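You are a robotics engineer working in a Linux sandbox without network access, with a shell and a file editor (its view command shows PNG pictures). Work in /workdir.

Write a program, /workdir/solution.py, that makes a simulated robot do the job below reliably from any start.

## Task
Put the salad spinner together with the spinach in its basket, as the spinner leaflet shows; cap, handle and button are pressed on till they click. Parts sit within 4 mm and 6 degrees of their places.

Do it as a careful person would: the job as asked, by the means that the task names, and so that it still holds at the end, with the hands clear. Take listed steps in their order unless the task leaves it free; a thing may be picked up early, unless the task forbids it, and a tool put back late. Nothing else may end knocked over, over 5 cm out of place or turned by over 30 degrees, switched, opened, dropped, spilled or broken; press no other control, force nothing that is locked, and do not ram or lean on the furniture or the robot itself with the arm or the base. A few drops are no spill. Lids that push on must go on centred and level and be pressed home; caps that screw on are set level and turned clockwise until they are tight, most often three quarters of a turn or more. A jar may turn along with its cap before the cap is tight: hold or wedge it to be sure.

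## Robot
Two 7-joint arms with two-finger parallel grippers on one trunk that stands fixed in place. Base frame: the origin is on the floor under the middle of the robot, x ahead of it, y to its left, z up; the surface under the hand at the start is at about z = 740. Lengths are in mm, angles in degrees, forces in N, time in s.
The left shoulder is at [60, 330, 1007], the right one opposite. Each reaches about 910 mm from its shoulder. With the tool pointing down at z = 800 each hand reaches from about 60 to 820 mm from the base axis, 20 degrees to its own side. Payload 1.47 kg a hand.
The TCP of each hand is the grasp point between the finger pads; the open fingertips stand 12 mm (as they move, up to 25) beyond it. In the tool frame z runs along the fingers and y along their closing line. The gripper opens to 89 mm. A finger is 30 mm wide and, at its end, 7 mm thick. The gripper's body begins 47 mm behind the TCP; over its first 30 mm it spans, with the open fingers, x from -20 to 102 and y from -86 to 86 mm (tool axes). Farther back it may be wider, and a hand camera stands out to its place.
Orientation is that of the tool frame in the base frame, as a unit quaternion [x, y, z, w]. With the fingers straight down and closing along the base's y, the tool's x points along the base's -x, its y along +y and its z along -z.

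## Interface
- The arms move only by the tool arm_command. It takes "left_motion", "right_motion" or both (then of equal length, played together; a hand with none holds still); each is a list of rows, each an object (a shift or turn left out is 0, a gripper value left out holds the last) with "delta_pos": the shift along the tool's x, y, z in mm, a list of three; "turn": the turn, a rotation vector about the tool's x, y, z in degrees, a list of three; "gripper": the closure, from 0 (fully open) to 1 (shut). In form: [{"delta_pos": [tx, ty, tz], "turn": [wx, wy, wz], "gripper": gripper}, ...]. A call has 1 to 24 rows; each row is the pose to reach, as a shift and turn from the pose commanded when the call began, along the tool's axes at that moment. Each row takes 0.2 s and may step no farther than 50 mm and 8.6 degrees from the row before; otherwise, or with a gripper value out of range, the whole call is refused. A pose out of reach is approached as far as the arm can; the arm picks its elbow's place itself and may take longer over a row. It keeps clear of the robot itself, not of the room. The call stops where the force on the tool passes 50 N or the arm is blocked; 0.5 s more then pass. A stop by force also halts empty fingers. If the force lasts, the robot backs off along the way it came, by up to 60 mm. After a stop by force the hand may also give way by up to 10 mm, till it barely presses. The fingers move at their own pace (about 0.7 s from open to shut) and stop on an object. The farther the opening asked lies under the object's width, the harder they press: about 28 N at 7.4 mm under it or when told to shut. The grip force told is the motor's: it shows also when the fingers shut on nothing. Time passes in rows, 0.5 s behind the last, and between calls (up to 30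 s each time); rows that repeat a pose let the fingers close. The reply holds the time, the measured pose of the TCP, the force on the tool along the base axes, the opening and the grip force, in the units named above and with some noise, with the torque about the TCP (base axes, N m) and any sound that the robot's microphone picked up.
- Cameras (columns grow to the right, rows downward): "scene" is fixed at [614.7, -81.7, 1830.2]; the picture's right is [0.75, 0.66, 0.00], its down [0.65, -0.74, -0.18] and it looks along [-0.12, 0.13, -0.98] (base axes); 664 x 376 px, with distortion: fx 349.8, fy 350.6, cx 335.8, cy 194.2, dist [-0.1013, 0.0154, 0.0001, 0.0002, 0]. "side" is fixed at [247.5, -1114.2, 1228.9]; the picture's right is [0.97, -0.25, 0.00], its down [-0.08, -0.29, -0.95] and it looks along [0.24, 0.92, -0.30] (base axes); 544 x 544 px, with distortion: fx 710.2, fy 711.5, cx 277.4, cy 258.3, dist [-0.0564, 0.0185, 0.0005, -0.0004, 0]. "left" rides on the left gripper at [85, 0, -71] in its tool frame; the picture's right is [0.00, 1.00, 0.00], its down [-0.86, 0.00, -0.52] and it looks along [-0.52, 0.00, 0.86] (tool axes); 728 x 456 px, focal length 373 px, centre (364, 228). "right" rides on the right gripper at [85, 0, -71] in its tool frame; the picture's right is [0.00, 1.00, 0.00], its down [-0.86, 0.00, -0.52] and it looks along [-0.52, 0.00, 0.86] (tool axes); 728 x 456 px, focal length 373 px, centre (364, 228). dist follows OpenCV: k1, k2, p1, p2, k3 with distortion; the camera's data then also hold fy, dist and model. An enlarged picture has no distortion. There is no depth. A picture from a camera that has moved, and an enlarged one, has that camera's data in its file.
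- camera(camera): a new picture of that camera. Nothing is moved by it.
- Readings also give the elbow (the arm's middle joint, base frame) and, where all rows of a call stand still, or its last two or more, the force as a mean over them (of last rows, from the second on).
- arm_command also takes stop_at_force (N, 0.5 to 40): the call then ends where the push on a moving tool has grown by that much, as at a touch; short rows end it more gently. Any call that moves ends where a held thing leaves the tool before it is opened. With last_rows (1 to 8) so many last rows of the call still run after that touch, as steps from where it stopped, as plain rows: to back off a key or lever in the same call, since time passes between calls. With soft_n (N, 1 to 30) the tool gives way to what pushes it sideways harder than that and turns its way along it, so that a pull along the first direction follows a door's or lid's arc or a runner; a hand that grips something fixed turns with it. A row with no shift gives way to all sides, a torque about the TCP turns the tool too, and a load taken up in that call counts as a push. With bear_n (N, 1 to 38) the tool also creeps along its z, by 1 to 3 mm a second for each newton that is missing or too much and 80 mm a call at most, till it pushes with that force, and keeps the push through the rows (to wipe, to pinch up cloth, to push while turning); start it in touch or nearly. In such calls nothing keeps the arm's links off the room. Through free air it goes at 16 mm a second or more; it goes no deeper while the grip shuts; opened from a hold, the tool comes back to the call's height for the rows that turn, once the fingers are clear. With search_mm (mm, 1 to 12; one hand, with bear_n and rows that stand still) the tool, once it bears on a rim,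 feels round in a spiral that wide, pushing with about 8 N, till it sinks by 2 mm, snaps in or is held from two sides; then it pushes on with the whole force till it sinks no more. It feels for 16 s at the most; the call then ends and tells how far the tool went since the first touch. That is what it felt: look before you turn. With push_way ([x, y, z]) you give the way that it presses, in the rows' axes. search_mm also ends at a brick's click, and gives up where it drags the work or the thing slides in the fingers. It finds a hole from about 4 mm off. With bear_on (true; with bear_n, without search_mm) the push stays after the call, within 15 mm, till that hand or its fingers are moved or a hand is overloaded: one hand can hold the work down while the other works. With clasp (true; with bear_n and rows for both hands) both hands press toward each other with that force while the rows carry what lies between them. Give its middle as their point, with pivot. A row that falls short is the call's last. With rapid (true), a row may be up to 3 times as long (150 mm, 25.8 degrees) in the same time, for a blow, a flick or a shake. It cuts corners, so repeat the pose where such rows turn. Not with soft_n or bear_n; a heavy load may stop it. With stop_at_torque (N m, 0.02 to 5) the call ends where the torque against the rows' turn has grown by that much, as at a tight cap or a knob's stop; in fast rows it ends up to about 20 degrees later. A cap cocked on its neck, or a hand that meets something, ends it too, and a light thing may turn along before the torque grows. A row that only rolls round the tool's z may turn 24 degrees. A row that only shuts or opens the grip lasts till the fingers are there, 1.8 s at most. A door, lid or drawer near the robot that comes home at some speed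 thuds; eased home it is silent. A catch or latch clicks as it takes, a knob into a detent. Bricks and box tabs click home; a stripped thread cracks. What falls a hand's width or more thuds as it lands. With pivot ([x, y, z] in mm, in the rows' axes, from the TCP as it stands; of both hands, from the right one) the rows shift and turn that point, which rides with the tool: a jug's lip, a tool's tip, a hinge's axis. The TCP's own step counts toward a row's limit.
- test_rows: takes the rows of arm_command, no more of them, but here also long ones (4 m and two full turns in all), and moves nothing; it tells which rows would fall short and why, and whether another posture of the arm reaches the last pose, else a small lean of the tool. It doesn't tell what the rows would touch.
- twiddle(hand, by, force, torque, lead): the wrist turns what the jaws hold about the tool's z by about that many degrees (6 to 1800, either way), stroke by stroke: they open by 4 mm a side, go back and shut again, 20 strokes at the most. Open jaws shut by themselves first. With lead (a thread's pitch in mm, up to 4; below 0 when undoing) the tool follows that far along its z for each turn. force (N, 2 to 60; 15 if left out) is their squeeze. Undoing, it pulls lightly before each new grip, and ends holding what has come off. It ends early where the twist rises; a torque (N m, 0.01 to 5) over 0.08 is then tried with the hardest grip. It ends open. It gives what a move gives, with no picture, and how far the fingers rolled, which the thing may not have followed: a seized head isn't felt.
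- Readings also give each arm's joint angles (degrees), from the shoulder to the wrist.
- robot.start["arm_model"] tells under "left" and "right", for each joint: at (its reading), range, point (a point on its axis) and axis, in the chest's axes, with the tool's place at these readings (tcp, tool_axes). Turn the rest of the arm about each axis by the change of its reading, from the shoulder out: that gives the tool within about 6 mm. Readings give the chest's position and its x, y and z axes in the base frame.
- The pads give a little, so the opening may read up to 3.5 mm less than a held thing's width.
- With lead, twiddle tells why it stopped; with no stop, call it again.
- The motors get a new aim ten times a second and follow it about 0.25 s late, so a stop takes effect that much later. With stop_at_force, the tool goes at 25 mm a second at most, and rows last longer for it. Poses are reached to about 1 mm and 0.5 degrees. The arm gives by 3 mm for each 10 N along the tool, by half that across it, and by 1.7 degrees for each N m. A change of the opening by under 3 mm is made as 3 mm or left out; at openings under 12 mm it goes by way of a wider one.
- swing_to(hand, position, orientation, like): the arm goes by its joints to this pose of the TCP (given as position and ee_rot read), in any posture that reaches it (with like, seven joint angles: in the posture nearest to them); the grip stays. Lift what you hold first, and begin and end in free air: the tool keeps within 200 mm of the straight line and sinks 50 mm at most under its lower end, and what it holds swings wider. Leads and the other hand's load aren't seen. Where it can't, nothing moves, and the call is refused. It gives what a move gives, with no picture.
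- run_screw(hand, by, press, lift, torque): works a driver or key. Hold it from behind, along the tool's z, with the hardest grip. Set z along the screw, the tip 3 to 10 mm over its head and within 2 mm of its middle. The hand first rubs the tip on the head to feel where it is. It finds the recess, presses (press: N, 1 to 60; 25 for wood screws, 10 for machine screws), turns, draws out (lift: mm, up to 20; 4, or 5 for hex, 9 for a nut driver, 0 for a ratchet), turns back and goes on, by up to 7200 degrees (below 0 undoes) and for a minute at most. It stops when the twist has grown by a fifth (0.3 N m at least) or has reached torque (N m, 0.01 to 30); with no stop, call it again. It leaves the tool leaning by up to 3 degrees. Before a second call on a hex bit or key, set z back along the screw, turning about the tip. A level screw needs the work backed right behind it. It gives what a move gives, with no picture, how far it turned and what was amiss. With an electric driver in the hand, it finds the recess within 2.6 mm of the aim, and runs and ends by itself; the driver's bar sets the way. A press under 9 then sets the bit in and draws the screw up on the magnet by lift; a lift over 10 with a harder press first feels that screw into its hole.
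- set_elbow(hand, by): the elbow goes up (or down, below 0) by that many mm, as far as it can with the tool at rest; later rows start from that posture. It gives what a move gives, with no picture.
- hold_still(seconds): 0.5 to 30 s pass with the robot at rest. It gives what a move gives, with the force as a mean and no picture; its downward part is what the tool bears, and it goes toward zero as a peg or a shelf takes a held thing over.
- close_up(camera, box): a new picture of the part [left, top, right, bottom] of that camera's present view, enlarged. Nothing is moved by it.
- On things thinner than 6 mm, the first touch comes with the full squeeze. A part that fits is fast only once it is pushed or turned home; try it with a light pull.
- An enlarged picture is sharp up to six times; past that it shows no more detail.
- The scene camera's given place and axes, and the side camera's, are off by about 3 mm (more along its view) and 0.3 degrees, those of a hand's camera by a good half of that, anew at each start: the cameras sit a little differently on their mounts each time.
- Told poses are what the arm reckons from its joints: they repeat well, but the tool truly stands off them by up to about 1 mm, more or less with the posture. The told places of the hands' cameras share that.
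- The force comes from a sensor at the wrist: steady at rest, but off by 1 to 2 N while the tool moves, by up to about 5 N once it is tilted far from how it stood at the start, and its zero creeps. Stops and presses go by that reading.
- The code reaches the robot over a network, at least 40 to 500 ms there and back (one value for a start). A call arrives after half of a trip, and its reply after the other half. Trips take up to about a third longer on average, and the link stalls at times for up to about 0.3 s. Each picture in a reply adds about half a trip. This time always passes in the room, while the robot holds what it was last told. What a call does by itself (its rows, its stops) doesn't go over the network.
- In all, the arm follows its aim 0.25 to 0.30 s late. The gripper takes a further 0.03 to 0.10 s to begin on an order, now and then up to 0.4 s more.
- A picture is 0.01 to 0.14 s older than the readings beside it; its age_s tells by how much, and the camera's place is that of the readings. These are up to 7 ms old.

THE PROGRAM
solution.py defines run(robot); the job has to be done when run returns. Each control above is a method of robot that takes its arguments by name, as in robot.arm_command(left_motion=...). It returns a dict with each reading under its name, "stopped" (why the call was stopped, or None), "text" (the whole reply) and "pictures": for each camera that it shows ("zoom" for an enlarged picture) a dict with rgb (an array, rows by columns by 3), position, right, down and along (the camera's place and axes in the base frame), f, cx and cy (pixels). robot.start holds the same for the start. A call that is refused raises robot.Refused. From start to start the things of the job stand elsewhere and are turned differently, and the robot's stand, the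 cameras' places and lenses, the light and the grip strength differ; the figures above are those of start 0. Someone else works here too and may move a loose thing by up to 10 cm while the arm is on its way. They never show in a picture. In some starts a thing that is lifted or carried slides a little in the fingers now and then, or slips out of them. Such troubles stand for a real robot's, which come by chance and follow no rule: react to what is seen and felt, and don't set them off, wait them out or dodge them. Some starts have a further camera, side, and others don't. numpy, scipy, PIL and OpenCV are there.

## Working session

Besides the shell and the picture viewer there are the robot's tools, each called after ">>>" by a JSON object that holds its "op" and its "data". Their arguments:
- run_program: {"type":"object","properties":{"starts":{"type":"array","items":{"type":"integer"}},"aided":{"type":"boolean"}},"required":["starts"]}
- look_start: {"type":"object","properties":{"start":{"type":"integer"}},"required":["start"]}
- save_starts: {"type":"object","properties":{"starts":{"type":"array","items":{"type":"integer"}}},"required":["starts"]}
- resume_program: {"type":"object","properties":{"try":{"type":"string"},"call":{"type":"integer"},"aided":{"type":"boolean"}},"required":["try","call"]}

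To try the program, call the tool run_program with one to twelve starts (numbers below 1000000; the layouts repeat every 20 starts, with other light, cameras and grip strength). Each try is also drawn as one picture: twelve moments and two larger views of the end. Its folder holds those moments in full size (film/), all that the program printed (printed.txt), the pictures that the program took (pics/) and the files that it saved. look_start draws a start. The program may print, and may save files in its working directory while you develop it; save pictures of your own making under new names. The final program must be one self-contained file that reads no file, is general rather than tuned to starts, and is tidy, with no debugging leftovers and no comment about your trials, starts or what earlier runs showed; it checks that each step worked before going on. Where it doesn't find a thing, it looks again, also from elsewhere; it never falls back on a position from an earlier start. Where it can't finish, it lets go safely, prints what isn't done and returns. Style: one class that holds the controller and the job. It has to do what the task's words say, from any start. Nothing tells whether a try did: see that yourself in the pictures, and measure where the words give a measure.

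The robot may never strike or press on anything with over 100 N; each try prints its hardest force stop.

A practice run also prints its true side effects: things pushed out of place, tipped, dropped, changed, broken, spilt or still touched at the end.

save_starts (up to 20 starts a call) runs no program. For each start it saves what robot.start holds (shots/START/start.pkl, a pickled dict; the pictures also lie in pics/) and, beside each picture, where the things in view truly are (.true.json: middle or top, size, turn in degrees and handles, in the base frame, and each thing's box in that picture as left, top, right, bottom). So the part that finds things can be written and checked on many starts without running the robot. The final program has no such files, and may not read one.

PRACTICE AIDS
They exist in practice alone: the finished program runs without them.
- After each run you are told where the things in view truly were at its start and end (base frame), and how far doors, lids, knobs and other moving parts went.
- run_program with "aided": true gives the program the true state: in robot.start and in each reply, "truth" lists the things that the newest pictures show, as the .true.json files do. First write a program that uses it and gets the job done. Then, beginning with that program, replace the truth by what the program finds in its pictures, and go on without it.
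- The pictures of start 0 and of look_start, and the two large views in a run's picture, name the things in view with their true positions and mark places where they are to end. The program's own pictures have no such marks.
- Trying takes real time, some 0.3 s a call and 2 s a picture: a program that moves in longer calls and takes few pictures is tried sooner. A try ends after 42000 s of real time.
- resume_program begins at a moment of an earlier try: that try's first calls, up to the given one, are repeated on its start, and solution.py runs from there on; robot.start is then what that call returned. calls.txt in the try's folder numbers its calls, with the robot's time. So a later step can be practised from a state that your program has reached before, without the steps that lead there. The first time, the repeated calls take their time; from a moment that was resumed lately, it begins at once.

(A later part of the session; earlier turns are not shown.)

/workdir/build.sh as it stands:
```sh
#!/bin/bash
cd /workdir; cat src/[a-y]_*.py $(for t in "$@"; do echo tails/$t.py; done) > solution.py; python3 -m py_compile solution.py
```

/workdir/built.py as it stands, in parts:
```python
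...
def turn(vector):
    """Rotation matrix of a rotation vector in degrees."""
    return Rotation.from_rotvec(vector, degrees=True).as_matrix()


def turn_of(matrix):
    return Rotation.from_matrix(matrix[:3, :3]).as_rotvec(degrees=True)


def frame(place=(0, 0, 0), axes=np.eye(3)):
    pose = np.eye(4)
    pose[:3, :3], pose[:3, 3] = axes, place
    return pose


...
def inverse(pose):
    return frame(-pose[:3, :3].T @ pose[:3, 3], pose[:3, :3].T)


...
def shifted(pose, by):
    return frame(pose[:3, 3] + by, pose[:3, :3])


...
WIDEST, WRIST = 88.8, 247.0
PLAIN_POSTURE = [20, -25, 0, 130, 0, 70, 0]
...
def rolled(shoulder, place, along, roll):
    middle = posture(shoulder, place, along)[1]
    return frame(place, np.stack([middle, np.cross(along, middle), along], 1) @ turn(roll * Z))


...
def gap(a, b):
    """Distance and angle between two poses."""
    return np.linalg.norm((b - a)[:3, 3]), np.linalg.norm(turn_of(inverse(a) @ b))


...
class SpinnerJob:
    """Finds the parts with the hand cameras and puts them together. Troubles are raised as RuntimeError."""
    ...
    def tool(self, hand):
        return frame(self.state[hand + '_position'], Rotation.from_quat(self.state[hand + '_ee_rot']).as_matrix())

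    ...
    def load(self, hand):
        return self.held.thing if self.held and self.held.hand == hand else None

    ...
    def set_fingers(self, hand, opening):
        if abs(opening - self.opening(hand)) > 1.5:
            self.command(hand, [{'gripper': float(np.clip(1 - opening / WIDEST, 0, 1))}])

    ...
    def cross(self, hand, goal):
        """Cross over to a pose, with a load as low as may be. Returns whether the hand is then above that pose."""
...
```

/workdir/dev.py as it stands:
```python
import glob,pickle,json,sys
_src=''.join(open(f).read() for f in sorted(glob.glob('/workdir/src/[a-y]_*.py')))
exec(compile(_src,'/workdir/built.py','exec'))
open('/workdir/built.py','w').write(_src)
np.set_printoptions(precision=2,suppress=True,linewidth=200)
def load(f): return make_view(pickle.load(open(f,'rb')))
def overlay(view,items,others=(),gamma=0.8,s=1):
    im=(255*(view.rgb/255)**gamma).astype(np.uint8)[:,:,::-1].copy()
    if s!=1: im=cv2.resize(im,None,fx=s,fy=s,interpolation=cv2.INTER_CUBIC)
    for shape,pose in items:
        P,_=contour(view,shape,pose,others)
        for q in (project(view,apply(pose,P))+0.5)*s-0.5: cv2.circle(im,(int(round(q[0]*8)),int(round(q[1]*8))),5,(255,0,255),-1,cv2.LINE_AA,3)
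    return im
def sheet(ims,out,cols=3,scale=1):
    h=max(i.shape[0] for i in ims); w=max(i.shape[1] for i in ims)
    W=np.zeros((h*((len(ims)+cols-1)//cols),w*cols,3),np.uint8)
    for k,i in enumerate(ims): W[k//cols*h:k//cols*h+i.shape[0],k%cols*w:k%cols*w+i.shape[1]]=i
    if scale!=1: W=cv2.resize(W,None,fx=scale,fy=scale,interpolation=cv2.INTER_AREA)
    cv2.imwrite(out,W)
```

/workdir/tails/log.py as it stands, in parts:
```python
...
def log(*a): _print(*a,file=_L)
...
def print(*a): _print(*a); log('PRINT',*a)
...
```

>>> {"op": "run_program", "data": {"starts": [6,10,12,13], "aided": true}}

```text
start 6: the program ran to its end; ended at 987 s after 369 calls; force stops 0; side effects: sp pinion is still touched; picture: runs/029_start6/film.png
truly, at the start (base frame, mm): spinner bowl middle [494.0, -16.0, 788.0], turned -108.0 degrees; spinner basket middle [614.0, 198.0, 780.0], turned -90.0 degrees; bunch of fresh spinach middle [656.0, 345.0, 764.0], turned -90.0 degrees; bunch of fresh spinach middle [588.0, 325.0, 764.0], turned -30.0 degrees; bunch of fresh spinach middle [442.0, 137.0, 764.0], turned -141.0 degrees; drive disc middle [480.0, 302.0, 765.0], turned -90.0 degrees; spinner lid middle [601.0, -248.0, 760.0], turned -90.0 degrees; small gear middle [545.0, -418.0, 752.0], turned 115.0 degrees; crank wheel middle [466.0, -207.0, 757.0], turned -169.0 degrees; axle cap middle [489.0, -330.0, 751.0], turned -12.0 degrees; crank handle middle [434.0, -328.0, 755.0], turned -163.0 degrees; brake button middle [488.0, -378.0, 759.0], turned 105.0 degrees; grey tray middle [548.0, 250.0, 745.0], turned -90.0 degrees; grey tray middle [548.0, -290.0, 745.0], turned -90.0 degrees
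truly, at the end (base frame, mm): spinner bowl middle [494.0, -16.0, 788.0], turned -108.0 degrees; spinner basket middle [495.0, -17.0, 784.0], turned -80.0 degrees; bunch of fresh spinach middle [656.0, 345.0, 764.0], turned -90.0 degrees; bunch of fresh spinach middle [588.0, 325.0, 764.0], turned -30.0 degrees; bunch of fresh spinach middle [442.0, 137.0, 764.0], turned -141.0 degrees; drive disc middle [496.0, -17.0, 835.0], turned -80.0 degrees; spinner lid middle [495.0, -17.0, 846.0], turned -82.0 degrees; small gear middle [517.0, -228.0, 1042.0], turned -14.0 degrees; crank wheel middle [466.0, -207.0, 757.0], turned -169.0 degrees; axle cap middle [489.0, -330.0, 751.0], turned -12.0 degrees; crank handle middle [435.0, -332.0, 755.0], turned -94.0 degrees; brake button middle [488.0, -378.0, 759.0], turned 105.0 degrees; grey tray middle [548.0, 250.0, 745.0], turned -90.0 degrees; grey tray middle [548.0, -290.0, 745.0], turned -90.0 degrees; spinner leaflet middle [817.0, 67.0, 873.0], turned -91.0 degrees
Trying again: the gear has slipped out of the fingers.
Trying again: the gear must first be set down in a better pose.
Trying again: the gear has slipped out of the fingers.
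Trying again: something is in the way of the right hand.
Trying again: the gear does not go onto its seat.
The right arm keeps its posture.
Trying again: the right arm cannot reach its goal.
The right arm keeps its posture.
Trying again: the right arm cannot reach its goal.
The right arm keeps its posture.
Trying again: the right arm cannot reach its goal.
The right arm keeps its posture.
Trying again: the right arm cannot reach its goal.
The right arm keeps its posture.
Trying again: the right arm cannot reach its goal.
The right arm keeps its posture.
Trying again: the right arm cannot reach its goal.
The right arm keeps its posture.
The right arm keeps its posture.
Stopped because the right arm cannot reach its goal. Not yet in place: spinach, spinach, spinach, gear, wheel, cap, handle, button
The right arm keeps its posture.
Trying again: the right arm cannot reach its goal.
The right arm keeps its posture.
Trying again: the right arm cannot reach its goal.
The right arm keeps its posture.
Trying again: the right arm cannot reach its goal.
The right arm keeps its posture.
Trying again: the right arm cannot reach its goal.
The right arm keeps its posture.
Trying again: the right arm cannot reach its goal.
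The right arm keeps its posture.
Trying again: the right arm cannot reach its goal.
The right arm keeps its posture.
Trying again: the right arm cannot reach its goal.
The right arm keeps its posture.
Trying again: the right arm cannot reach its goal.
The right arm keeps its posture.
Trying again: the right arm cannot reach its goal.
The right arm keeps its posture.
Trying again: the right arm cannot reach its goal.
The right arm keeps its posture.
Trying again: the right arm cannot reach its goal.
The right arm keeps its posture.
The hands may not be clear: the right arm cannot reach its goal.

start 10: the program ran to its end; ended at 1333 s after 515 calls; force stops 0; side effects: sp pinion on the floor; picture: runs/029_start10/film.png
truly, at the start (base frame, mm): spinner bowl middle [571.0, -12.0, 788.0], turned -82.0 degrees; spinner basket middle [608.0, 198.0, 780.0], turned -90.0 degrees; bunch of fresh spinach middle [650.0, 373.0, 764.0], turned 127.0 degrees; bunch of fresh spinach middle [582.0, 325.0, 764.0], turned -30.0 degrees; bunch of fresh spinach middle [474.0, 170.0, 764.0], turned -142.0 degrees; drive disc middle [474.0, 301.0, 765.0], turned -90.0 degrees; spinner lid middle [601.0, -248.0, 760.0], turned -90.0 degrees; small gear middle [534.0, -393.0, 752.0], turned -147.0 degrees; crank wheel middle [448.0, -210.0, 757.0], turned -50.0 degrees; axle cap middle [583.0, -390.0, 751.0], turned -90.0 degrees; crank handle middle [434.0, -358.0, 755.0], turned 0.0 degrees; brake button middle [664.0, -422.0, 759.0], turned 132.0 degrees; grey tray middle [548.0, -290.0, 745.0], turned -90.0 degrees; grey tray middle [542.0, 249.0, 745.0], turned -90.0 degrees
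truly, at the end (base frame, mm): spinner bowl middle [571.0, -12.0, 788.0], turned -82.0 degrees; spinner basket middle [570.0, -12.0, 784.0], turned -90.0 degrees; bunch of fresh spinach middle [650.0, 373.0, 764.0], turned 127.0 degrees; bunch of fresh spinach middle [582.0, 325.0, 764.0], turned -30.0 degrees; bunch of fresh spinach middle [474.0, 170.0, 764.0], turned -142.0 degrees; drive disc middle [571.0, -12.0, 835.0], turned -90.0 degrees; spinner lid middle [571.0, -11.0, 846.0], turned -91.0 degrees; small gear middle [272.0, 13.0, 8.0], turned -116.0 degrees; crank wheel middle [517.0, -105.0, 748.0], turned 172.0 degrees; axle cap middle [583.0, -390.0, 751.0], turned -90.0 degrees; crank handle middle [435.0, -362.0, 755.0], turned -68.0 degrees; brake button middle [664.0, -422.0, 759.0], turned 132.0 degrees; grey tray middle [548.0, -290.0, 745.0], turned -90.0 degrees; grey tray middle [542.0, 249.0, 745.0], turned -90.0 degrees; spinner leaflet middle [841.0, 30.0, 873.0], turned -93.0 degrees
Trying again: the gear has slipped out of the fingers.
Trying again: the gear has slipped out of the fingers.
Trying again: the gear is not to be seen.
Trying again: the gear is not to be seen.
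Trying again: lost.
Trying again: lost.
Trying again: lost.
Trying again: lost.
Trying again: lost.
Trying again: lost.
Trying again: lost.
Trying again: the wheel has slipped out of the fingers.
Trying again: there is no way to take the wheel.
Trying again: there is no way to take the wheel.
Trying again: there is no way to take the wheel.
Trying again: there is no way to take the wheel.
Trying again: there is no way to take the wheel.
Trying again: there is no way to take the wheel.
Trying again: there is no way to take the wheel.
Trying again: there is no way to take the wheel.
Trying again: there is no way to take the wheel.
Trying again: there is no way to take the wheel.
Stopped because there is no way to take the wheel. Not yet in place: spinach, spinach, spinach, gear, wheel, cap, handle, button

start 12: the program ran to its end; ended at 1035 s after 637 calls; force stops 0; side effects: none; picture: runs/029_start12/film.png
truly, at the start (base frame, mm): spinner bowl middle [451.0, 32.0, 788.0], turned -76.0 degrees; spinner basket middle [514.0, 248.0, 780.0], turned -90.0 degrees; bunch of fresh spinach middle [628.0, 394.0, 760.0], turned -143.0 degrees; bunch of fresh spinach middle [520.0, 418.0, 764.0], turned -155.0 degrees; bunch of fresh spinach middle [353.0, 210.0, 764.0], turned 30.0 degrees; drive disc middle [380.0, 352.0, 765.0], turned -90.0 degrees; spinner lid middle [501.0, -198.0, 760.0], turned -90.0 degrees; small gear middle [545.0, -345.0, 752.0], turned 158.0 degrees; crank wheel middle [343.0, -196.0, 757.0], turned -76.0 degrees; axle cap middle [356.0, -300.0, 751.0], turned 14.0 degrees; crank handle middle [324.0, -269.0, 755.0], turned 44.0 degrees; brake button middle [413.0, -372.0, 759.0], turned 144.0 degrees;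 grey tray middle [448.0, -240.0, 745.0], turned -90.0 degrees; grey tray middle [448.0, 300.0, 745.0], turned -90.0 degrees; spinner leaflet middle [741.0, -27.0, 873.0], turned -90.0 degrees
truly, at the end (base frame, mm): spinner bowl middle [454.0, 31.0, 788.0], turned -74.0 degrees; spinner basket middle [453.0, 31.0, 784.0], turned -88.0 degrees; bunch of fresh spinach middle [628.0, 394.0, 760.0], turned -143.0 degrees; bunch of fresh spinach middle [520.0, 418.0, 764.0], turned -155.0 degrees; bunch of fresh spinach middle [353.0, 210.0, 764.0], turned 30.0 degrees; drive disc middle [454.0, 31.0, 835.0], turned -87.0 degrees; spinner lid middle [453.0, 30.0, 846.0], turned -70.0 degrees; small gear middle [454.0, 31.0, 847.0], turned -87.0 degrees; crank wheel middle [467.0, -9.0, 853.0], turned -68.0 degrees; axle cap middle [467.0, -10.0, 861.0], turned -8.0 degrees; crank handle middle [475.0, -28.0, 871.0], turned 29.0 degrees; brake button middle [436.0, 77.0, 855.0], turned 116.0 degrees; grey tray middle [448.0, 300.0, 745.0], turned -90.0 degrees; grey tray middle [448.0, -241.0, 745.0], turned -90.0 degrees; spinner leaflet middle [741.0, -27.0, 873.0], turned -90.0 degrees
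Trying again: the gear has slipped out of the fingers.
Trying again: the gear has slipped out of the fingers.
Trying again: the wheel has slipped out of the fingers.
Trying again: the cap has slipped out of the fingers.
Trying again: the cap has slipped out of the fingers.
Trying again: the handle has slipped out of the fingers.
Trying again: the handle has slipped out of the fingers.
Trying again: the fingers do not close well on the handle.
Trying again: the handle must first be set down in a better pose.
Trying again: the button has slipped out of the fingers.
Trying again: the button must first be set down in a better pose.
Trying again: the button has slipped out of the fingers.
Trying again: the button must first be set down in a better pose.
Trying again: the button has slipped out of the fingers.
The salad spinner is together.

start 13: the program ran to its end; ended at 1330 s after 786 calls; force stops 0; side effects: sp cap on the floor; picture: runs/029_start13/film.png
truly, at the start (base frame, mm): spinner bowl middle [632.0, 31.0, 788.0], turned 168.0 degrees; spinner basket middle [648.0, 253.0, 780.0], turned -88.0 degrees; bunch of fresh spinach middle [695.0, 365.0, 764.0], turned 98.0 degrees; bunch of fresh spinach middle [618.0, 379.0, 764.0], turned -28.0 degrees; bunch of fresh spinach middle [488.0, 210.0, 764.0], turned 32.0 degrees; drive disc middle [511.0, 353.0, 765.0], turned -88.0 degrees; spinner lid middle [651.0, -198.0, 760.0], turned -90.0 degrees; small gear middle [703.0, -340.0, 752.0], turned -90.0 degrees; crank wheel middle [498.0, -160.0, 757.0], turned -50.0 degrees; axle cap middle [658.0, -319.0, 751.0], turned -128.0 degrees; crank handle middle [532.0, -249.0, 755.0], turned -161.0 degrees; brake button middle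 [591.0, -319.0, 759.0], turned 108.0 degrees; grey tray middle [598.0, -240.0, 745.0], turned -90.0 degrees; grey tray middle [580.0, 303.0, 745.0], turned -88.0 degrees
truly, at the end (base frame, mm): spinner bowl middle [634.0, 31.0, 788.0], turned 170.0 degrees; spinner basket middle [634.0, 31.0, 784.0], turned -86.0 degrees; bunch of fresh spinach middle [695.0, 365.0, 764.0], turned 98.0 degrees; bunch of fresh spinach middle [618.0, 379.0, 764.0], turned -28.0 degrees; bunch of fresh spinach middle [488.0, 210.0, 764.0], turned 32.0 degrees; drive disc middle [634.0, 32.0, 835.0], turned -87.0 degrees; spinner lid middle [633.0, 32.0, 846.0], turned -87.0 degrees; small gear middle [633.0, 32.0, 847.0], turned 93.0 degrees; crank wheel middle [635.0, -11.0, 853.0], turned -86.0 degrees; axle cap middle [151.0, 396.0, 9.0], turned 60.0 degrees; crank handle middle [636.0, -31.0, 871.0], turned 71.0 degrees; brake button middle [630.0, 82.0, 855.0], turned -154.0 degrees; grey tray middle [598.0, -240.0, 745.0], turned -90.0 degrees; grey tray middle [580.0, 303.0, 745.0], turned -88.0 degrees; spinner leaflet middle [886.0, -26.0, 873.0], turned -84.0 degrees
Trying again: the gear is no longer where it was.
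Trying again: the gear has slipped out of the fingers.
Trying again: the fingers cannot get down to the gear.
Trying again: the gear has slipped out of the fingers.
Trying again: the wheel has slipped out of the fingers.
Trying again: the cap has slipped out of the fingers.
Trying again: the right arm cannot reach its goal.
Trying again: the cap has slipped out of the fingers.
Trying again: the cap has slipped out of the fingers.
Trying again: the cap is not to be seen.
Trying again: the cap is not to be seen.
Trying again: lost.
Trying again: lost.
Trying again: lost.
Trying again: lost.
Trying again: lost.
Trying again: the handle has slipped out of the fingers.
Trying again: the right arm cannot reach its goal.
Trying again: the right arm cannot reach its goal.
Trying again: the handle has slipped out of the fingers.
Trying again: the handle must first be set down in a better pose.
Trying again: the button has slipped out of the fingers.
Trying again: the button is no longer where it was.
Trying again: the button must first be set down in a better pose.
Trying again: the button has slipped out of the fingers.
The salad spinner is together.
```

```bash
cd /workdir && grep -n "DROP\|PRINT" runs/029_start6/log.txt | head -8 | cut -c1-150; awk '/DROP gear/{n++} n==2' runs/029_start6/log.txt | grep -v "SPOTS\|set_fingers" | sed -E 's/  +/ /g' | cut -c1-260 | head -64 | tail -52
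```

```text
185:DROP gear row 15 18 from [469.6 -93.4 858.7] r 81 [([515.0, -113.0, 752.0], 'tilt', 90, 'r 99')]
186:PRINT Trying again: the gear has slipped out of the fingers.
223:PRINT Trying again: the gear must first be set down in a better pose.
250:DROP gear row 6 12 from [ 528.  -145.4  842.7] r 133 [([658.0, -200.0, 756.0], 'tilt', 90, 'r 245')]
251:PRINT Trying again: the gear has slipped out of the fingers.
286:PRINT Trying again: something is in the way of the right hand.
303:PRINT Trying again: the gear does not go onto its seat.
310:PRINT The right arm keeps its posture.
 MEASURE pose_near identify gear #63 score 0.02 z 750.7 err [-185.9 96.5 1.6] yaw 2.7 lean 31.0/90 true [658.0, -200.0, 756.0]
 MEASURE pose_near identify gear #64 score 0.11 z 744.0 err [ 6.3 -2.9 -4. ] yaw -5.0 lean 0.0/90 true [658.0, -200.0, 756.0]
 MEASURE pose_near identify gear #64 score 0.60 z 756.1 err [-0. 1.4 0.1] yaw -0.1 lean 89.9/90 true [658.0, -200.0, 756.0]
184 381s r hover/travel 12 [ 668.5 -207.8 897.8] yaw -37 lean 12 F [-0.3 -0.2 0.4] o 88.8 0.0 J 0 40 13 72 2 76 -134 
186 387s r hover/travel/feel 18 [ 669.4 -207.1 807.7] yaw -38 lean 12 F [-0.1 -0.4 0.7] o 33.6 0.1 J -1 46 13 78 1 64 -134 
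 MEASURE inspect hover gear #65 score 0.63 z 755.9 err [-0.4 -0.3 -0.1] yaw 0.3 lean 90.0/90 true [658.0, -200.0, 756.0]
188 389s r fetch/take 2 [ 667.7 -208.7 804.3] yaw -38 lean 12 F [-0.2 -0.2 0.4] o 33.6 0.0 J -1 45 13 78 1 64 -135 
189 392s r fetch/take/feel 13 [ 668.8 -209. 772.1] yaw -38 lean 12 F [-0.2 -0.3 0.3] o 33.6 0.1 J -1 48 12 79 1 60 -135 
191 395s r take/rise 3 [ 668.9 -209.4 792. ] yaw -38 lean 12 F [-0.4 -0.1 0.2] o 23.9 28.2 J -1 47 13 78 1 63 -135 
192 396s r put/travel 1 [ 668.4 -209. 796.2] yaw -38 lean 12 F [-0.4 -0.4 0.2] o 23.9 28.0 J -1 47 13 78 1 63 -135 
193 402s r put/travel 23 [491.7 -13.1 952.3] yaw -15 lean 78 F [-1.9 0.9 0.4] o 23.9 27.9 J 53 12 6 130 -95 72 -40 
194 404s r put/travel/feel 11 [491.1 -14.4 919.4] yaw -15 lean 78 F [-2.1 0.4 2.8] o 23.9 28.1 J 56 16 3 130 -97 72 -35 ['TOUCH']
PRINT Trying again: something is in the way of the right hand.
195 406s r put/travel 2 [491. -14.8 952.7] yaw -15 lean 78 F [-1.9 1.2 0.4] o 23.9 28.0 J 56 12 3 130 -95 71 -39 
196 411s r put/travel 13 [493.4 -20.9 953.1] yaw 75 lean 78 F [-0.7 1.7 0.9] o 23.9 27.9 J -54 76 80 117 -164 -14 -102 
197 414s r put/travel/feel 11 [493.8 -21.1 901.4] yaw 75 lean 78 F [-0.8 1.5 0.8] o 23.9 27.8 J -52 84 76 115 -168 -13 -106 
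 MEASURE measure_hold put gear #66 score 0.61 z 879.0 err [-0.2 -0.2 -0. ] yaw -29.2 lean 0.2/180 true [498.0, -5.0, 887.0]
 MEASURE sight_seat run disc #67 score 0.00 z 814.0 err [-5.4 -5.6 0.5] yaw -1.2 lean 0.0/0 true [495.0, -17.0, 835.0]
 SEAT gear #67 False z 814.0 err [0.6 0.4 0.5] yaw -1.2 lean 0.0/0 true [495.0, -17.0, 835.0]
 MEASURE bowl_near watch_spinner bowl #68 score 0.48 z 739.9 err [ 2.2 -6.7 -0.6] yaw 0.0 lean 0.0/0 true [494.0, -16.0, 788.0]
 MEASURE watch_spinner put lid #69 score 0.80 z 829.1 err [ 0. -0.5 -0.4] yaw 0.2 lean 0.0/0 true [495.0, -16.0, 846.0]
202 419s r put 1 [490.4 -32. 899. ] yaw 73 lean 78 F [-0.5 1.5 0.7] o 23.9 27.6 J -56 84 76 118 -168 -11 -106 
203 420s r put 2 [492. -32.9 892.8] yaw 73 lean 78 F [-1. 1.4 0.7] o 23.9 28.2 J -56 85 75 118 -168 -12 -107 
204 423s r put/insert/feel 19 [491.1 -32.3 876.4] yaw 73 lean 78 F [-1.1 1.4 1.2] o 23.9 28.0 J -55 88 74 117 -170 -12 -108 ['TOUCH']
205 426s r <lambda>/put/insert/bear 8 [490.8 -32.4 876.2] yaw 73 lean 78 F [-2. 1.1 6.2] o 23.9 27.6 J -56 88 74 117 -170 -12 -108 bear_n=7 
206 428s r <lambda>/put/insert/bear 8 [490.8 -32.4 876.3] yaw 73 lean 78 F [-1.2 1.3 0.8] o 23.9 28.3 J -55 88 74 117 -170 -12 -108 bear_n=1 
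207 446s r <lambda>/put/insert/bear 8 [490.9 -32.3 875.4] yaw 73 lean 78 F [-1.8 1. 7.5] o 23.9 27.6 J -56 89 73 117 -169 -11 -110 bear_n=7 search_mm=4 ['the right tool went since the first touch: [0.5, 0.1, -0.6]']
208 448s r <lambda>/put/insert/bear 8 [491.9 -33.2 876. ] yaw 73 lean 78 F [-0.9 1.8 0.8] o 23.9 28.3 J -55 87 73 117 -168 -11 -110 bear_n=1 
209 450s r insert/rise 3 [491.3 -32.8 901.2] yaw 73 lean 77 F [-0.8 1.4 0.5] o 23.9 27.4 J -56 84 75 118 -166 -11 -108 
PRINT Trying again: the gear does not go onto its seat.
210 452s r set_down/travel 3 [491. -32.8 952.6] yaw 73 lean 77 F [-0.9 1.3 0.5] o 23.9 27.9 J -57 76 80 120 -160 -13 -105 
211 455s r set_down/travel 19 [ 607.6 -145.9 954.9] yaw 9 lean 31 F [-0.6 0.3 0.7] o 23.9 27.8 J 4 64 11 25 -159 -87 0 ['right hand out of reach, approached as far as the arm can: row 12 (row 12: the arm is stretched; short by 3.0 mm and 1.0 degrees)']
212 456s r set_down/travel 8 [ 607.3 -146.8 952.2] yaw 8 lean 30 F [-0.3 0.1 0.4] o 23.9 28.7 J 4 64 11 26 -160 -86 1 ['right hand out of reach, approached as far as the arm can: row 1 (row 1: the arm is stretched; short by 10.0 mm and 6.0 degrees)']
213 462s r travel/unwind 24 [ 409.2 -254.6 1037.2] yaw -177 lean 2 F [-0.5 -0.4 0. ] o 23.9 28.2 J 35 6 -26 99 -176 -76 -175 ['right hand out of reach, approached as far as the arm can: row 24 (row 24: joint 5, 7 at its end (1 is at the shoulder); short by 4.0
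214 467s r travel/unwind 24 [ 405.6 -257.3 1049.2] yaw 3 lean 1 F [-0.3 -0.3 -0.1] o 23.9 27.6 J 42 6 -34 98 -176 -77 4 
215 473s r travel/unwind 23 [ 400. -260.4 1060.2] yaw -169 lean 0 F [-0.4 -0.1 0. ] o 23.9 27.9 J 59 6 -52 97 -175 -79 175 
PRINT The right arm keeps its posture.
216 476s r set_down/travel 18 [ 513.7 -237.6 1060.7] yaw -114 lean 5 F [-0.3 -0.2 0. ] o 23.9 27.9 J 10 35 -1 53 -175 -95 123 ['right hand out of reach, approached as far as the arm can: row 8 (row 8: joint 5, 6 at its end (1 is at the shoulder); short by 8.0 
PRINT Trying again: the right arm cannot reach its goal.
217 477s r set_down/travel 11 [ 514. -236.5 1060.5] yaw -113 lean 5 F [-0.2 -0.4 0.1] o 23.9 27.9 J 10 36 -1 53 -175 -95 122 ['right hand out of reach, approached as far as the arm can: row 1 (row 1: joint 5, 6 at its end (1 is at the shoulder); short by 14.0 
218 478s r set_down/travel 11 [ 514.9 -237.1 1059.5] yaw -112 lean 5 F [-0.4 -0.5 0.2] o 23.9 27.9 J 10 36 -1 53 -175 -95 122 ['right hand out of reach, approached as far as the arm can: row 1 (row 1: joint 5, 6 at its end (1 is at the shoulder); short by 14.0
219 484s r travel/unwind 24 [ 445.8 -250.4 1059.9] yaw 65 lean 2 F [ 0. -0.4 0. ] o 23.9 27.1 J 17 15 -8 84 -176 -83 -57 
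220 488s r travel/unwind 17 [ 402. -258.3 1059.2] yaw -178 lean 1 F [-0.3 -0.1 0.2] o 23.9 27.9 J 52 6 -45 96 -175 -80 -175 ['right hand out of reach, approached as far as the arm can: row 17 (row 17: joint 5, 7 at its end (1 is at the shoulder); short by 3.0 
221 494s r travel/unwind 24 [ 401.3 -258.9 1059.4] yaw 3 lean 0 F [-0.3 -0.5 0.1] o 23.9 27.7 J 68 8 -63 97 -173 -79 1 
222 500s r travel/unwind 23 [ 399.9 -260.4 1060.4] yaw -169 lean 0 F [-0.3 -0.4 0. ] o 23.9 27.9 J 77 41 -106 101 -141 -92 137 
PRINT The right arm keeps its posture.
223 503s r set_down/travel 18 [ 513.7 -238.2 1060.9] yaw -113 lean 5 F [-0.2 -0.4 0.4] o 23.9 27.5 J 10 35 -1 54 -175 -94 123 ['right hand out of reach, approached as far as the arm can: row 8 (row 8: joint 5, 6 at its end (1 is at the shoulder); short by 8.0 
PRINT Trying again: the right arm cannot reach its goal.
224 504s r set_down/travel 11 [ 514.3 -237. 1060.8] yaw -113 lean 5 F [-0.4 -0.4 0.2] o 23.9 28.0 J 10 35 -1 53 -175 -95 122 ['right hand out of reach, approached as far as the arm can: row 1 (row 1: joint 5, 6 at its end (1 is at the shoulder); short by 14.0 
225 505s r set_down/travel 11 [ 514.3 -237.1 1059.8] yaw -112 lean 5 F [-0.4 -0.4 0.1] o 23.9 27.7 J 10 35 -1 53 -175 -94 122 ['right hand out of reach, approached as far as the arm can: row 1 (row 1: joint 5, 6 at its end (1 is at the shoulder); short by 14.0
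226 511s r travel/unwind 24 [ 446.7 -251. 1060. ] yaw 66 lean 2 F [-0.2 0. 0.1] o 23.9 28.5 J 16 15 -7 83 -176 -83 -57 
227 515s r travel/unwind 17 [ 401.8 -258.1 1060.1] yaw -178 lean 0 F [-0.4 -0.5 0.1] o 23.9 27.8 J 55 6 -48 97 -175 -79 -176 ['right hand out of reach, approached as far as the arm can: row 17 (row 17: joint 5, 7 at its end (1 is at the shoulder); short by 3.0
```

```bash
cd /workdir && python3 - <<'EOF'
import glob,re,pickle
import numpy as np
for f in sorted(glob.glob('runs/02[3-9]*/log.txt')):
    J=np.array([[int(x) for x in m.split()] for m in re.findall(r' J((?: -?\d+){7})',open(f).read())])
    below=[]
    for l in open(f):
        m=re.match(r'  SEAT (\S+) #(\d+) (\S+)',l)
        if m:
            d=pickle.load(open(f[:-7]+'v%03d.pkl'%int(m[2]),'rb'))
            if abs(d['tool'][2,0])>.7: below.append('%s%s%s'%(m[1][:3],'^' if d['tool'][2,0]>0 else 'v',m[3][0]))
    print(f[5:-8],'J6 min',J[:,5].min(),'|J5| max',abs(J[:,4]).max(),'|J3| max',abs(J[:,2]).max(),*below)
EOF
grep -n "^ *2[01][0-9]\b" runs/029_start6/calls.txt | sed -n '10,18p' | cut -c1-120
cat > solution.py <<'EOF'
import numpy as np
from scipy.spatial.transform import Rotation as R
def run(robot):
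    def pose(pitch):
        return (R.from_euler('z',180,degrees=True)*R.from_matrix(np.diag([-1.,1,-1]))*R.from_euler('y',pitch,degrees=True)).as_quat().tolist()
    print(robot.start['right_joint angles'],robot.start['right_position'])
    for p,pitch,like in (([600,-260,1200],60,[20,-25,0,130,0,70,0]),([400,-260,1060],0,[20,-25,0,130,0,70,0])):
        try:
            r=robot.swing_to(hand='right',position=p,orientation=pose(pitch),like=like); print(r['right_joint angles'],r['right_position'],r['right_opening'],r['stopped'])
        except robot.Refused as e: print('refused',e)
EOF
```

```text
023_start0 J6 min 24 |J5| max 68 |J3| max 118 han^T
023_start1 J6 min 26 |J5| max 38 |J3| max 46
023_start3 J6 min 31 |J5| max 36 |J3| max 41
023_start4 J6 min 29 |J5| max 77 |J3| max 29 han^T
024_start5 J6 min 40 |J5| max 24 |J3| max 16
024_start7 J6 min 41 |J5| max 22 |J3| max 18
024_start8 J6 min 42 |J5| max 25 |J3| max 17
024_start9 J6 min 40 |J5| max 11 |J3| max 2
025_start5 J6 min 24 |J5| max 92 |J3| max 134 han^T
026_start0 J6 min 25 |J5| max 64 |J3| max 62 han^F
026_start1 J6 min 28 |J5| max 71 |J3| max 68 han^T
026_start3 J6 min 29 |J5| max 56 |J3| max 35 han^T
026_start7 J6 min 24 |J5| max 54 |J3| max 83 han^F
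026_start8 J6 min 24 |J5| max 49 |J3| max 61 han^T han^F
026_start9 J6 min 23 |J5| max 74 |J3| max 33 han^T han^F
027_start10 J6 min 18 |J5| max 81 |J3| max 36
027_start11 J6 min 32 |J5| max 38 |J3| max 47
027_start12 J6 min 23 |J5| max 69 |J3| max 137 han^T
027_start13 J6 min 6 |J5| max 56 |J3| max 37
027_start2 J6 min 23 |J5| max 74 |J3| max 52
027_start6 J6 min 25 |J5| max 103 |J3| max 47 hanvT
028_start2 J6 min 23 |J5| max 88 |J3| max 136 but^T
028_start6 J6 min 24 |J5| max 69 |J3| max 144 han^T but^T
029_start10 J6 min 27 |J5| max 85 |J3| max 135
029_start12 J6 min 18 |J5| max 96 |J3| max 130 capvT han^T but^T
029_start13 J6 min 22 |J5| max 66 |J3| max 65 han^T but^T
029_start6 J6 min -95 |J5| max 176 |J3| max 106 geavF
209:209 449.9 s arm_command
210:210 451.5 s arm_command
211:211 454.8 s arm_command
212:212 455.9 s arm_command
213:213 461.6 s arm_command
214:214 467.3 s arm_command
215:215 472.8 s arm_command
216:216 476.0 s arm_command
217:217 477.1 s arm_command
```

>>> {"op": "resume_program", "data": {"try": "029_start6", "call": 215, "aided": true}}

```text
start 6: the program ran to its end; ended at 474 s after 2 calls; force stops 0; side effects: sp pinion is still touched; picture: runs/030_start6/film.png
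truly, at the start (base frame, mm): spinner bowl middle [494.0, -16.0, 788.0], turned -108.0 degrees; spinner basket middle [614.0, 198.0, 780.0], turned -90.0 degrees; bunch of fresh spinach middle [656.0, 345.0, 764.0], turned -90.0 degrees; bunch of fresh spinach middle [588.0, 325.0, 764.0], turned -30.0 degrees; bunch of fresh spinach middle [442.0, 137.0, 764.0], turned -141.0 degrees; drive disc middle [480.0, 302.0, 765.0], turned -90.0 degrees; spinner lid middle [601.0, -248.0, 760.0], turned -90.0 degrees; small gear middle [545.0, -418.0, 752.0], turned 115.0 degrees; crank wheel middle [466.0, -207.0, 757.0], turned -169.0 degrees; axle cap middle [489.0, -330.0, 751.0], turned -12.0 degrees; crank handle middle [434.0, -328.0, 755.0], turned -163.0 degrees; brake button middle [488.0, -378.0, 759.0], turned 105.0 degrees; grey tray middle [548.0, 250.0, 745.0], turned -90.0 degrees; grey tray middle [548.0, -290.0, 745.0], turned -90.0 degrees
truly, at the end (base frame, mm): spinner bowl middle [494.0, -16.0, 788.0], turned -108.0 degrees; spinner basket middle [495.0, -17.0, 784.0], turned -80.0 degrees; bunch of fresh spinach middle [656.0, 345.0, 764.0], turned -90.0 degrees; bunch of fresh spinach middle [588.0, 325.0, 764.0], turned -30.0 degrees; bunch of fresh spinach middle [442.0, 137.0, 764.0], turned -141.0 degrees; drive disc middle [496.0, -17.0, 835.0], turned -80.0 degrees; spinner lid middle [495.0, -17.0, 846.0], turned -82.0 degrees; small gear middle [410.0, -258.0, 1041.0], turned -66.0 degrees; crank wheel middle [466.0, -207.0, 757.0], turned -169.0 degrees; axle cap middle [489.0, -330.0, 751.0], turned -12.0 degrees; crank handle middle [435.0, -332.0, 755.0], turned -94.0 degrees; brake button middle [488.0, -378.0, 759.0], turned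 105.0 degrees; grey tray middle [548.0, 250.0, 745.0], turned -90.0 degrees; grey tray middle [548.0, -290.0, 745.0], turned -90.0 degrees; spinner leaflet middle [817.0, 67.0, 873.0], turned -91.0 degrees
[59.3, 6.1, -52.2, 97.0, -175.2, -79.4, 174.9] [400.2, -260.4, 1060.2]
refused it found no way there; nothing moved
refused it found no way there; nothing moved
```

```bash
cd /workdir && cat > tails/flip.py <<'EOF'

import pickle
def run(robot):
    st=dict(pickle.load(open('/workdir/shots/6/start.pkl','rb'))); st.update(robot.start)
    r=Record(start=st,Refused=robot.Refused,arm_command=robot.arm_command,swing_to=robot.swing_to)
    j=SpinnerJob(r); h='right'
    def swing(pose):
        try:
            j.state.update(robot.swing_to(hand=h,position=pose[:3,3].tolist(),orientation=Rotation.from_matrix(pose[:3,:3]).as_quat().tolist(),like=PLAIN_POSTURE)); print('swung',j.state[h+'_joint angles']); return True
        except robot.Refused as e: print('refused')
    rest=rolled(j.shoulder[h],np.array([400,-260,1060.]),-Z,0)
    for p in (45,60,75,90):
        w=rest[:3,3]+WRIST*Z; a=turn(-p*Y)@-Z
        pose=rolled(j.shoulder[h],w+WRIST*a,a,0)
        j.cross(h,pose); print(p,j.state[h+'_joint angles'],gap(j.tool(h),pose))
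        if swing(pose): break
    swing(rest)
EOF
./build.sh flip
```

```text
(no output)
```

>>> {"op": "resume_program", "data": {"try": "029_start6", "call": 215, "aided": true}}

```text
start 6: the program ran to its end; ended at 486 s after 9 calls; force stops 0; side effects: sp pinion is still touched; picture: runs/031_start6/film.png
truly, at the start (base frame, mm): spinner bowl middle [494.0, -16.0, 788.0], turned -108.0 degrees; spinner basket middle [614.0, 198.0, 780.0], turned -90.0 degrees; bunch of fresh spinach middle [656.0, 345.0, 764.0], turned -90.0 degrees; bunch of fresh spinach middle [588.0, 325.0, 764.0], turned -30.0 degrees; bunch of fresh spinach middle [442.0, 137.0, 764.0], turned -141.0 degrees; drive disc middle [480.0, 302.0, 765.0], turned -90.0 degrees; spinner lid middle [601.0, -248.0, 760.0], turned -90.0 degrees; small gear middle [545.0, -418.0, 752.0], turned 115.0 degrees; crank wheel middle [466.0, -207.0, 757.0], turned -169.0 degrees; axle cap middle [489.0, -330.0, 751.0], turned -12.0 degrees; crank handle middle [434.0, -328.0, 755.0], turned -163.0 degrees; brake button middle [488.0, -378.0, 759.0], turned 105.0 degrees; grey tray middle [548.0, 250.0, 745.0], turned -90.0 degrees; grey tray middle [548.0, -290.0, 745.0], turned -90.0 degrees
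truly, at the end (base frame, mm): spinner bowl middle [494.0, -16.0, 788.0], turned -108.0 degrees; spinner basket middle [495.0, -17.0, 784.0], turned -80.0 degrees; bunch of fresh spinach middle [656.0, 345.0, 764.0], turned -90.0 degrees; bunch of fresh spinach middle [588.0, 325.0, 764.0], turned -30.0 degrees; bunch of fresh spinach middle [442.0, 137.0, 764.0], turned -141.0 degrees; drive disc middle [496.0, -17.0, 835.0], turned -80.0 degrees; spinner lid middle [495.0, -17.0, 846.0], turned -82.0 degrees; small gear middle [666.0, -256.0, 1298.0], turned 135.0 degrees; crank wheel middle [466.0, -207.0, 757.0], turned -169.0 degrees; axle cap middle [489.0, -330.0, 751.0], turned -12.0 degrees; crank handle middle [435.0, -332.0, 755.0], turned -94.0 degrees; brake button middle [488.0, -378.0, 759.0], turned 105.0 degrees; grey tray middle [548.0, 250.0, 745.0], turned -90.0 degrees; spinner leaflet middle [817.0, 67.0, 873.0], turned -91.0 degrees
45 [92.6, 11.2, -92.7, 92.3, -167.9, -43.5, 151.2] (np.float64(1.5512762021373658), np.float64(2.6317989922562566))
refused
60 [105.1, 14.1, -108.7, 94.4, -159.6, -30.1, 115.2] (np.float64(0.9712766676585886), np.float64(0.36357930592876814))
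refused
75 [119.7, 13.6, -122.0, 96.6, -158.9, -16.0, 33.4] (np.float64(1.1189560174386144), np.float64(0.19404415831146912))
refused
90 [138.6, 13.8, -137.9, 99.1, -163.3, -1.3, 11.0] (np.float64(1.5748015748024027), np.float64(0.2776672878396878))
refused
refused
```

```bash
cd /workdir && cat > t32.py <<'EOF'
from dev import *
from scipy.optimize import least_squares
st=pickle.load(open('shots/6/start.pkl','rb')); M=st['arm_model']['right']
chest=frame(st['chest position'],np.transpose(st['chest axes']))
def fk(q):
    T=np.eye(4)
    for a,p,x,v in zip(M['at'],M['point'],M['axis'],q):
        T=T@frame(p)@frame(axes=turn((v-a)*np.array(x)))@frame(-np.array(p))
    return chest@T@frame(M['tcp'],np.transpose(M['tool_axes']))
def ik(pose,like):
    f=lambda q:np.r_[(fk(q)-pose)[:3,3],3*turn_of(inverse(pose)@fk(q)),0.02*(q-like)]
    return least_squares(f,like).x
def dev(a,b):
    P=np.array([fk(a+(b-a)*s)[:3,3] for s in np.linspace(0,1,21)]); A,B=P[0],P[-1]; d=B-A
    t=np.clip((P-A)@d/max(d@d,1e-6),0,1)
    return np.linalg.norm(P-A-t[:,None]*d,axis=1).max(), min(A[2],B[2])-P[:,2].min()
if __name__=='__main__':
  print(M['range'])
  for q in ([59.3,6.1,-52.2,97.0,-175.2,-79.4,174.9],[92.6,11.2,-92.7,92.3,-167.9,-43.5,151.2],[105.1,14.1,-108.7,94.4,-159.6,-30.1,115.2],[119.7,13.6,-122.0,96.6,-158.9,-16.0,33.4],[-52,84,76,115,-168,-13,-106]):
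    q=np.array(q,float); p=fk(q); r=ik(p,np.array(PLAIN_POSTURE,float)); print(p[:3,3],r.round(),np.round(dev(q,r)),'to rest',np.round(dev(q,np.array([11,-26,0,126,0,79,0.]))))
EOF
python3 t32.py
```

```text
[[-175.0, 175.0], [-116.0, 118.0], [-175.0, 175.0], [-3.0, 181.0], [-175.0, 175.0], [-95.0, 178.0], [-175.0, 175.0]]
[ 400.1  -260.62 1060.6 ] [ 16. -26.  -3. 126.  -2.  80.   2.] [323.   6.] to rest [320.   6.]
[ 574.76 -258.72 1131.96] [ 13. -21.  -4. 131. -17.  27.  -7.] [131.  14.] to rest [155.   0.]
[ 613.8  -259.91 1184.56] [ 10. -18.  -4. 128. -34.  11. -22.] [85. 47.] to rest [117.   0.]
[ 638.94 -260.98 1242.12] [ 10. -13. -10. 118. -80.   2. -58.] [102.  95.] to rest [145.   0.]
[494.14 -16.59 903.02] [ 14.  14.   3. 137. 112.  64.  27.] [277. 245.] to rest [240. 136.]
```

```bash
cd /workdir && cat > tails/flip.py <<'EOF'

import pickle
def run(robot):
    st=dict(pickle.load(open('/workdir/shots/6/start.pkl','rb'))); st.update(robot.start)
    r=Record(start=st,Refused=robot.Refused,arm_command=robot.arm_command,swing_to=robot.swing_to)
    j=SpinnerJob(r); h='right'
    def swing(tag,pose,like=PLAIN_POSTURE):
        try:
            j.state.update(robot.swing_to(hand=h,position=pose[:3,3].tolist(),orientation=Rotation.from_matrix(pose[:3,:3]).as_quat().tolist(),like=like)); print(tag,'swung',j.state[h+'_joint angles']); return True
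        except robot.Refused as e: print(tag,'refused')
    rest=rolled(j.shoulder[h],np.array([400,-260,1060.]),-Z,0)
    def tilted(p):
        w=rest[:3,3]+WRIST*Z; a=turn(-p*Y)@-Z
        return rolled(j.shoulder[h],w+WRIST*a,a,0)
    swing('same',shifted(j.tool(h),10*Z),j.state[h+'_joint angles'])
    swing('flipped plain',j.tool(h),[20,-25,0,130,-170,-80,170])
    pose=tilted(50); j.cross(h,pose); print(j.state[h+'_joint angles'])
    swing('flipped plain',j.tool(h),[20,-25,0,130,-170,-40,170])
    swing('rest',rest) or swing('30',tilted(30)) or swing('50',tilted(50),[13,-21,-4,131,-17,27,-7])
    j.set_fingers(h,80)
    swing('open rest',rest)
EOF
./build.sh flip
```

```text
(no output)
```

>>> {"op": "resume_program", "data": {"try": "029_start6", "call": 215, "aided": true}}

```text
start 6: the program ran to its end; ended at 486 s after 9 calls; force stops 0; side effects: none; picture: runs/032_start6/film.png
truly, at the start (base frame, mm): spinner bowl middle [494.0, -16.0, 788.0], turned -108.0 degrees; spinner basket middle [614.0, 198.0, 780.0], turned -90.0 degrees; bunch of fresh spinach middle [656.0, 345.0, 764.0], turned -90.0 degrees; bunch of fresh spinach middle [588.0, 325.0, 764.0], turned -30.0 degrees; bunch of fresh spinach middle [442.0, 137.0, 764.0], turned -141.0 degrees; drive disc middle [480.0, 302.0, 765.0], turned -90.0 degrees; spinner lid middle [601.0, -248.0, 760.0], turned -90.0 degrees; small gear middle [545.0, -418.0, 752.0], turned 115.0 degrees; crank wheel middle [466.0, -207.0, 757.0], turned -169.0 degrees; axle cap middle [489.0, -330.0, 751.0], turned -12.0 degrees; crank handle middle [434.0, -328.0, 755.0], turned -163.0 degrees; brake button middle [488.0, -378.0, 759.0], turned 105.0 degrees; grey tray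 middle [548.0, 250.0, 745.0], turned -90.0 degrees; grey tray middle [548.0, -290.0, 745.0], turned -90.0 degrees
truly, at the end (base frame, mm): spinner bowl middle [494.0, -16.0, 788.0], turned -108.0 degrees; spinner basket middle [495.0, -17.0, 784.0], turned -80.0 degrees; bunch of fresh spinach middle [656.0, 345.0, 764.0], turned -90.0 degrees; bunch of fresh spinach middle [588.0, 325.0, 764.0], turned -30.0 degrees; bunch of fresh spinach middle [442.0, 137.0, 764.0], turned -141.0 degrees; drive disc middle [496.0, -17.0, 835.0], turned -80.0 degrees; spinner lid middle [495.0, -17.0, 846.0], turned -82.0 degrees; small gear middle [700.0, -105.0, 748.0], turned 4.0 degrees; crank wheel middle [466.0, -207.0, 757.0], turned -169.0 degrees; axle cap middle [489.0, -330.0, 751.0], turned -12.0 degrees; crank handle middle [435.0, -332.0, 755.0], turned -94.0 degrees; brake button middle [488.0, -378.0, 759.0], turned 105.0 degrees; grey tray middle [548.0, 250.0, 745.0], turned -90.0 degrees; grey tray middle [548.0, -290.0, 745.0], turned -90.0 degrees; spinner leaflet middle [817.0, 67.0, 873.0], turned -91.0 degrees
same swung [59.1, 6.3, -52.2, 95.3, -175.1, -81.1, 174.7]
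flipped plain swung [59.1, 6.3, -52.2, 95.3, -175.1, -81.0, 174.7]
[97.5, 11.0, -97.3, 92.5, -168.8, -38.9, 146.2]
flipped plain refused
rest refused
30 refused
50 refused
open rest swung [12.9, -26.0, -1.1, 126.5, -0.3, 79.2, 0.4]
```

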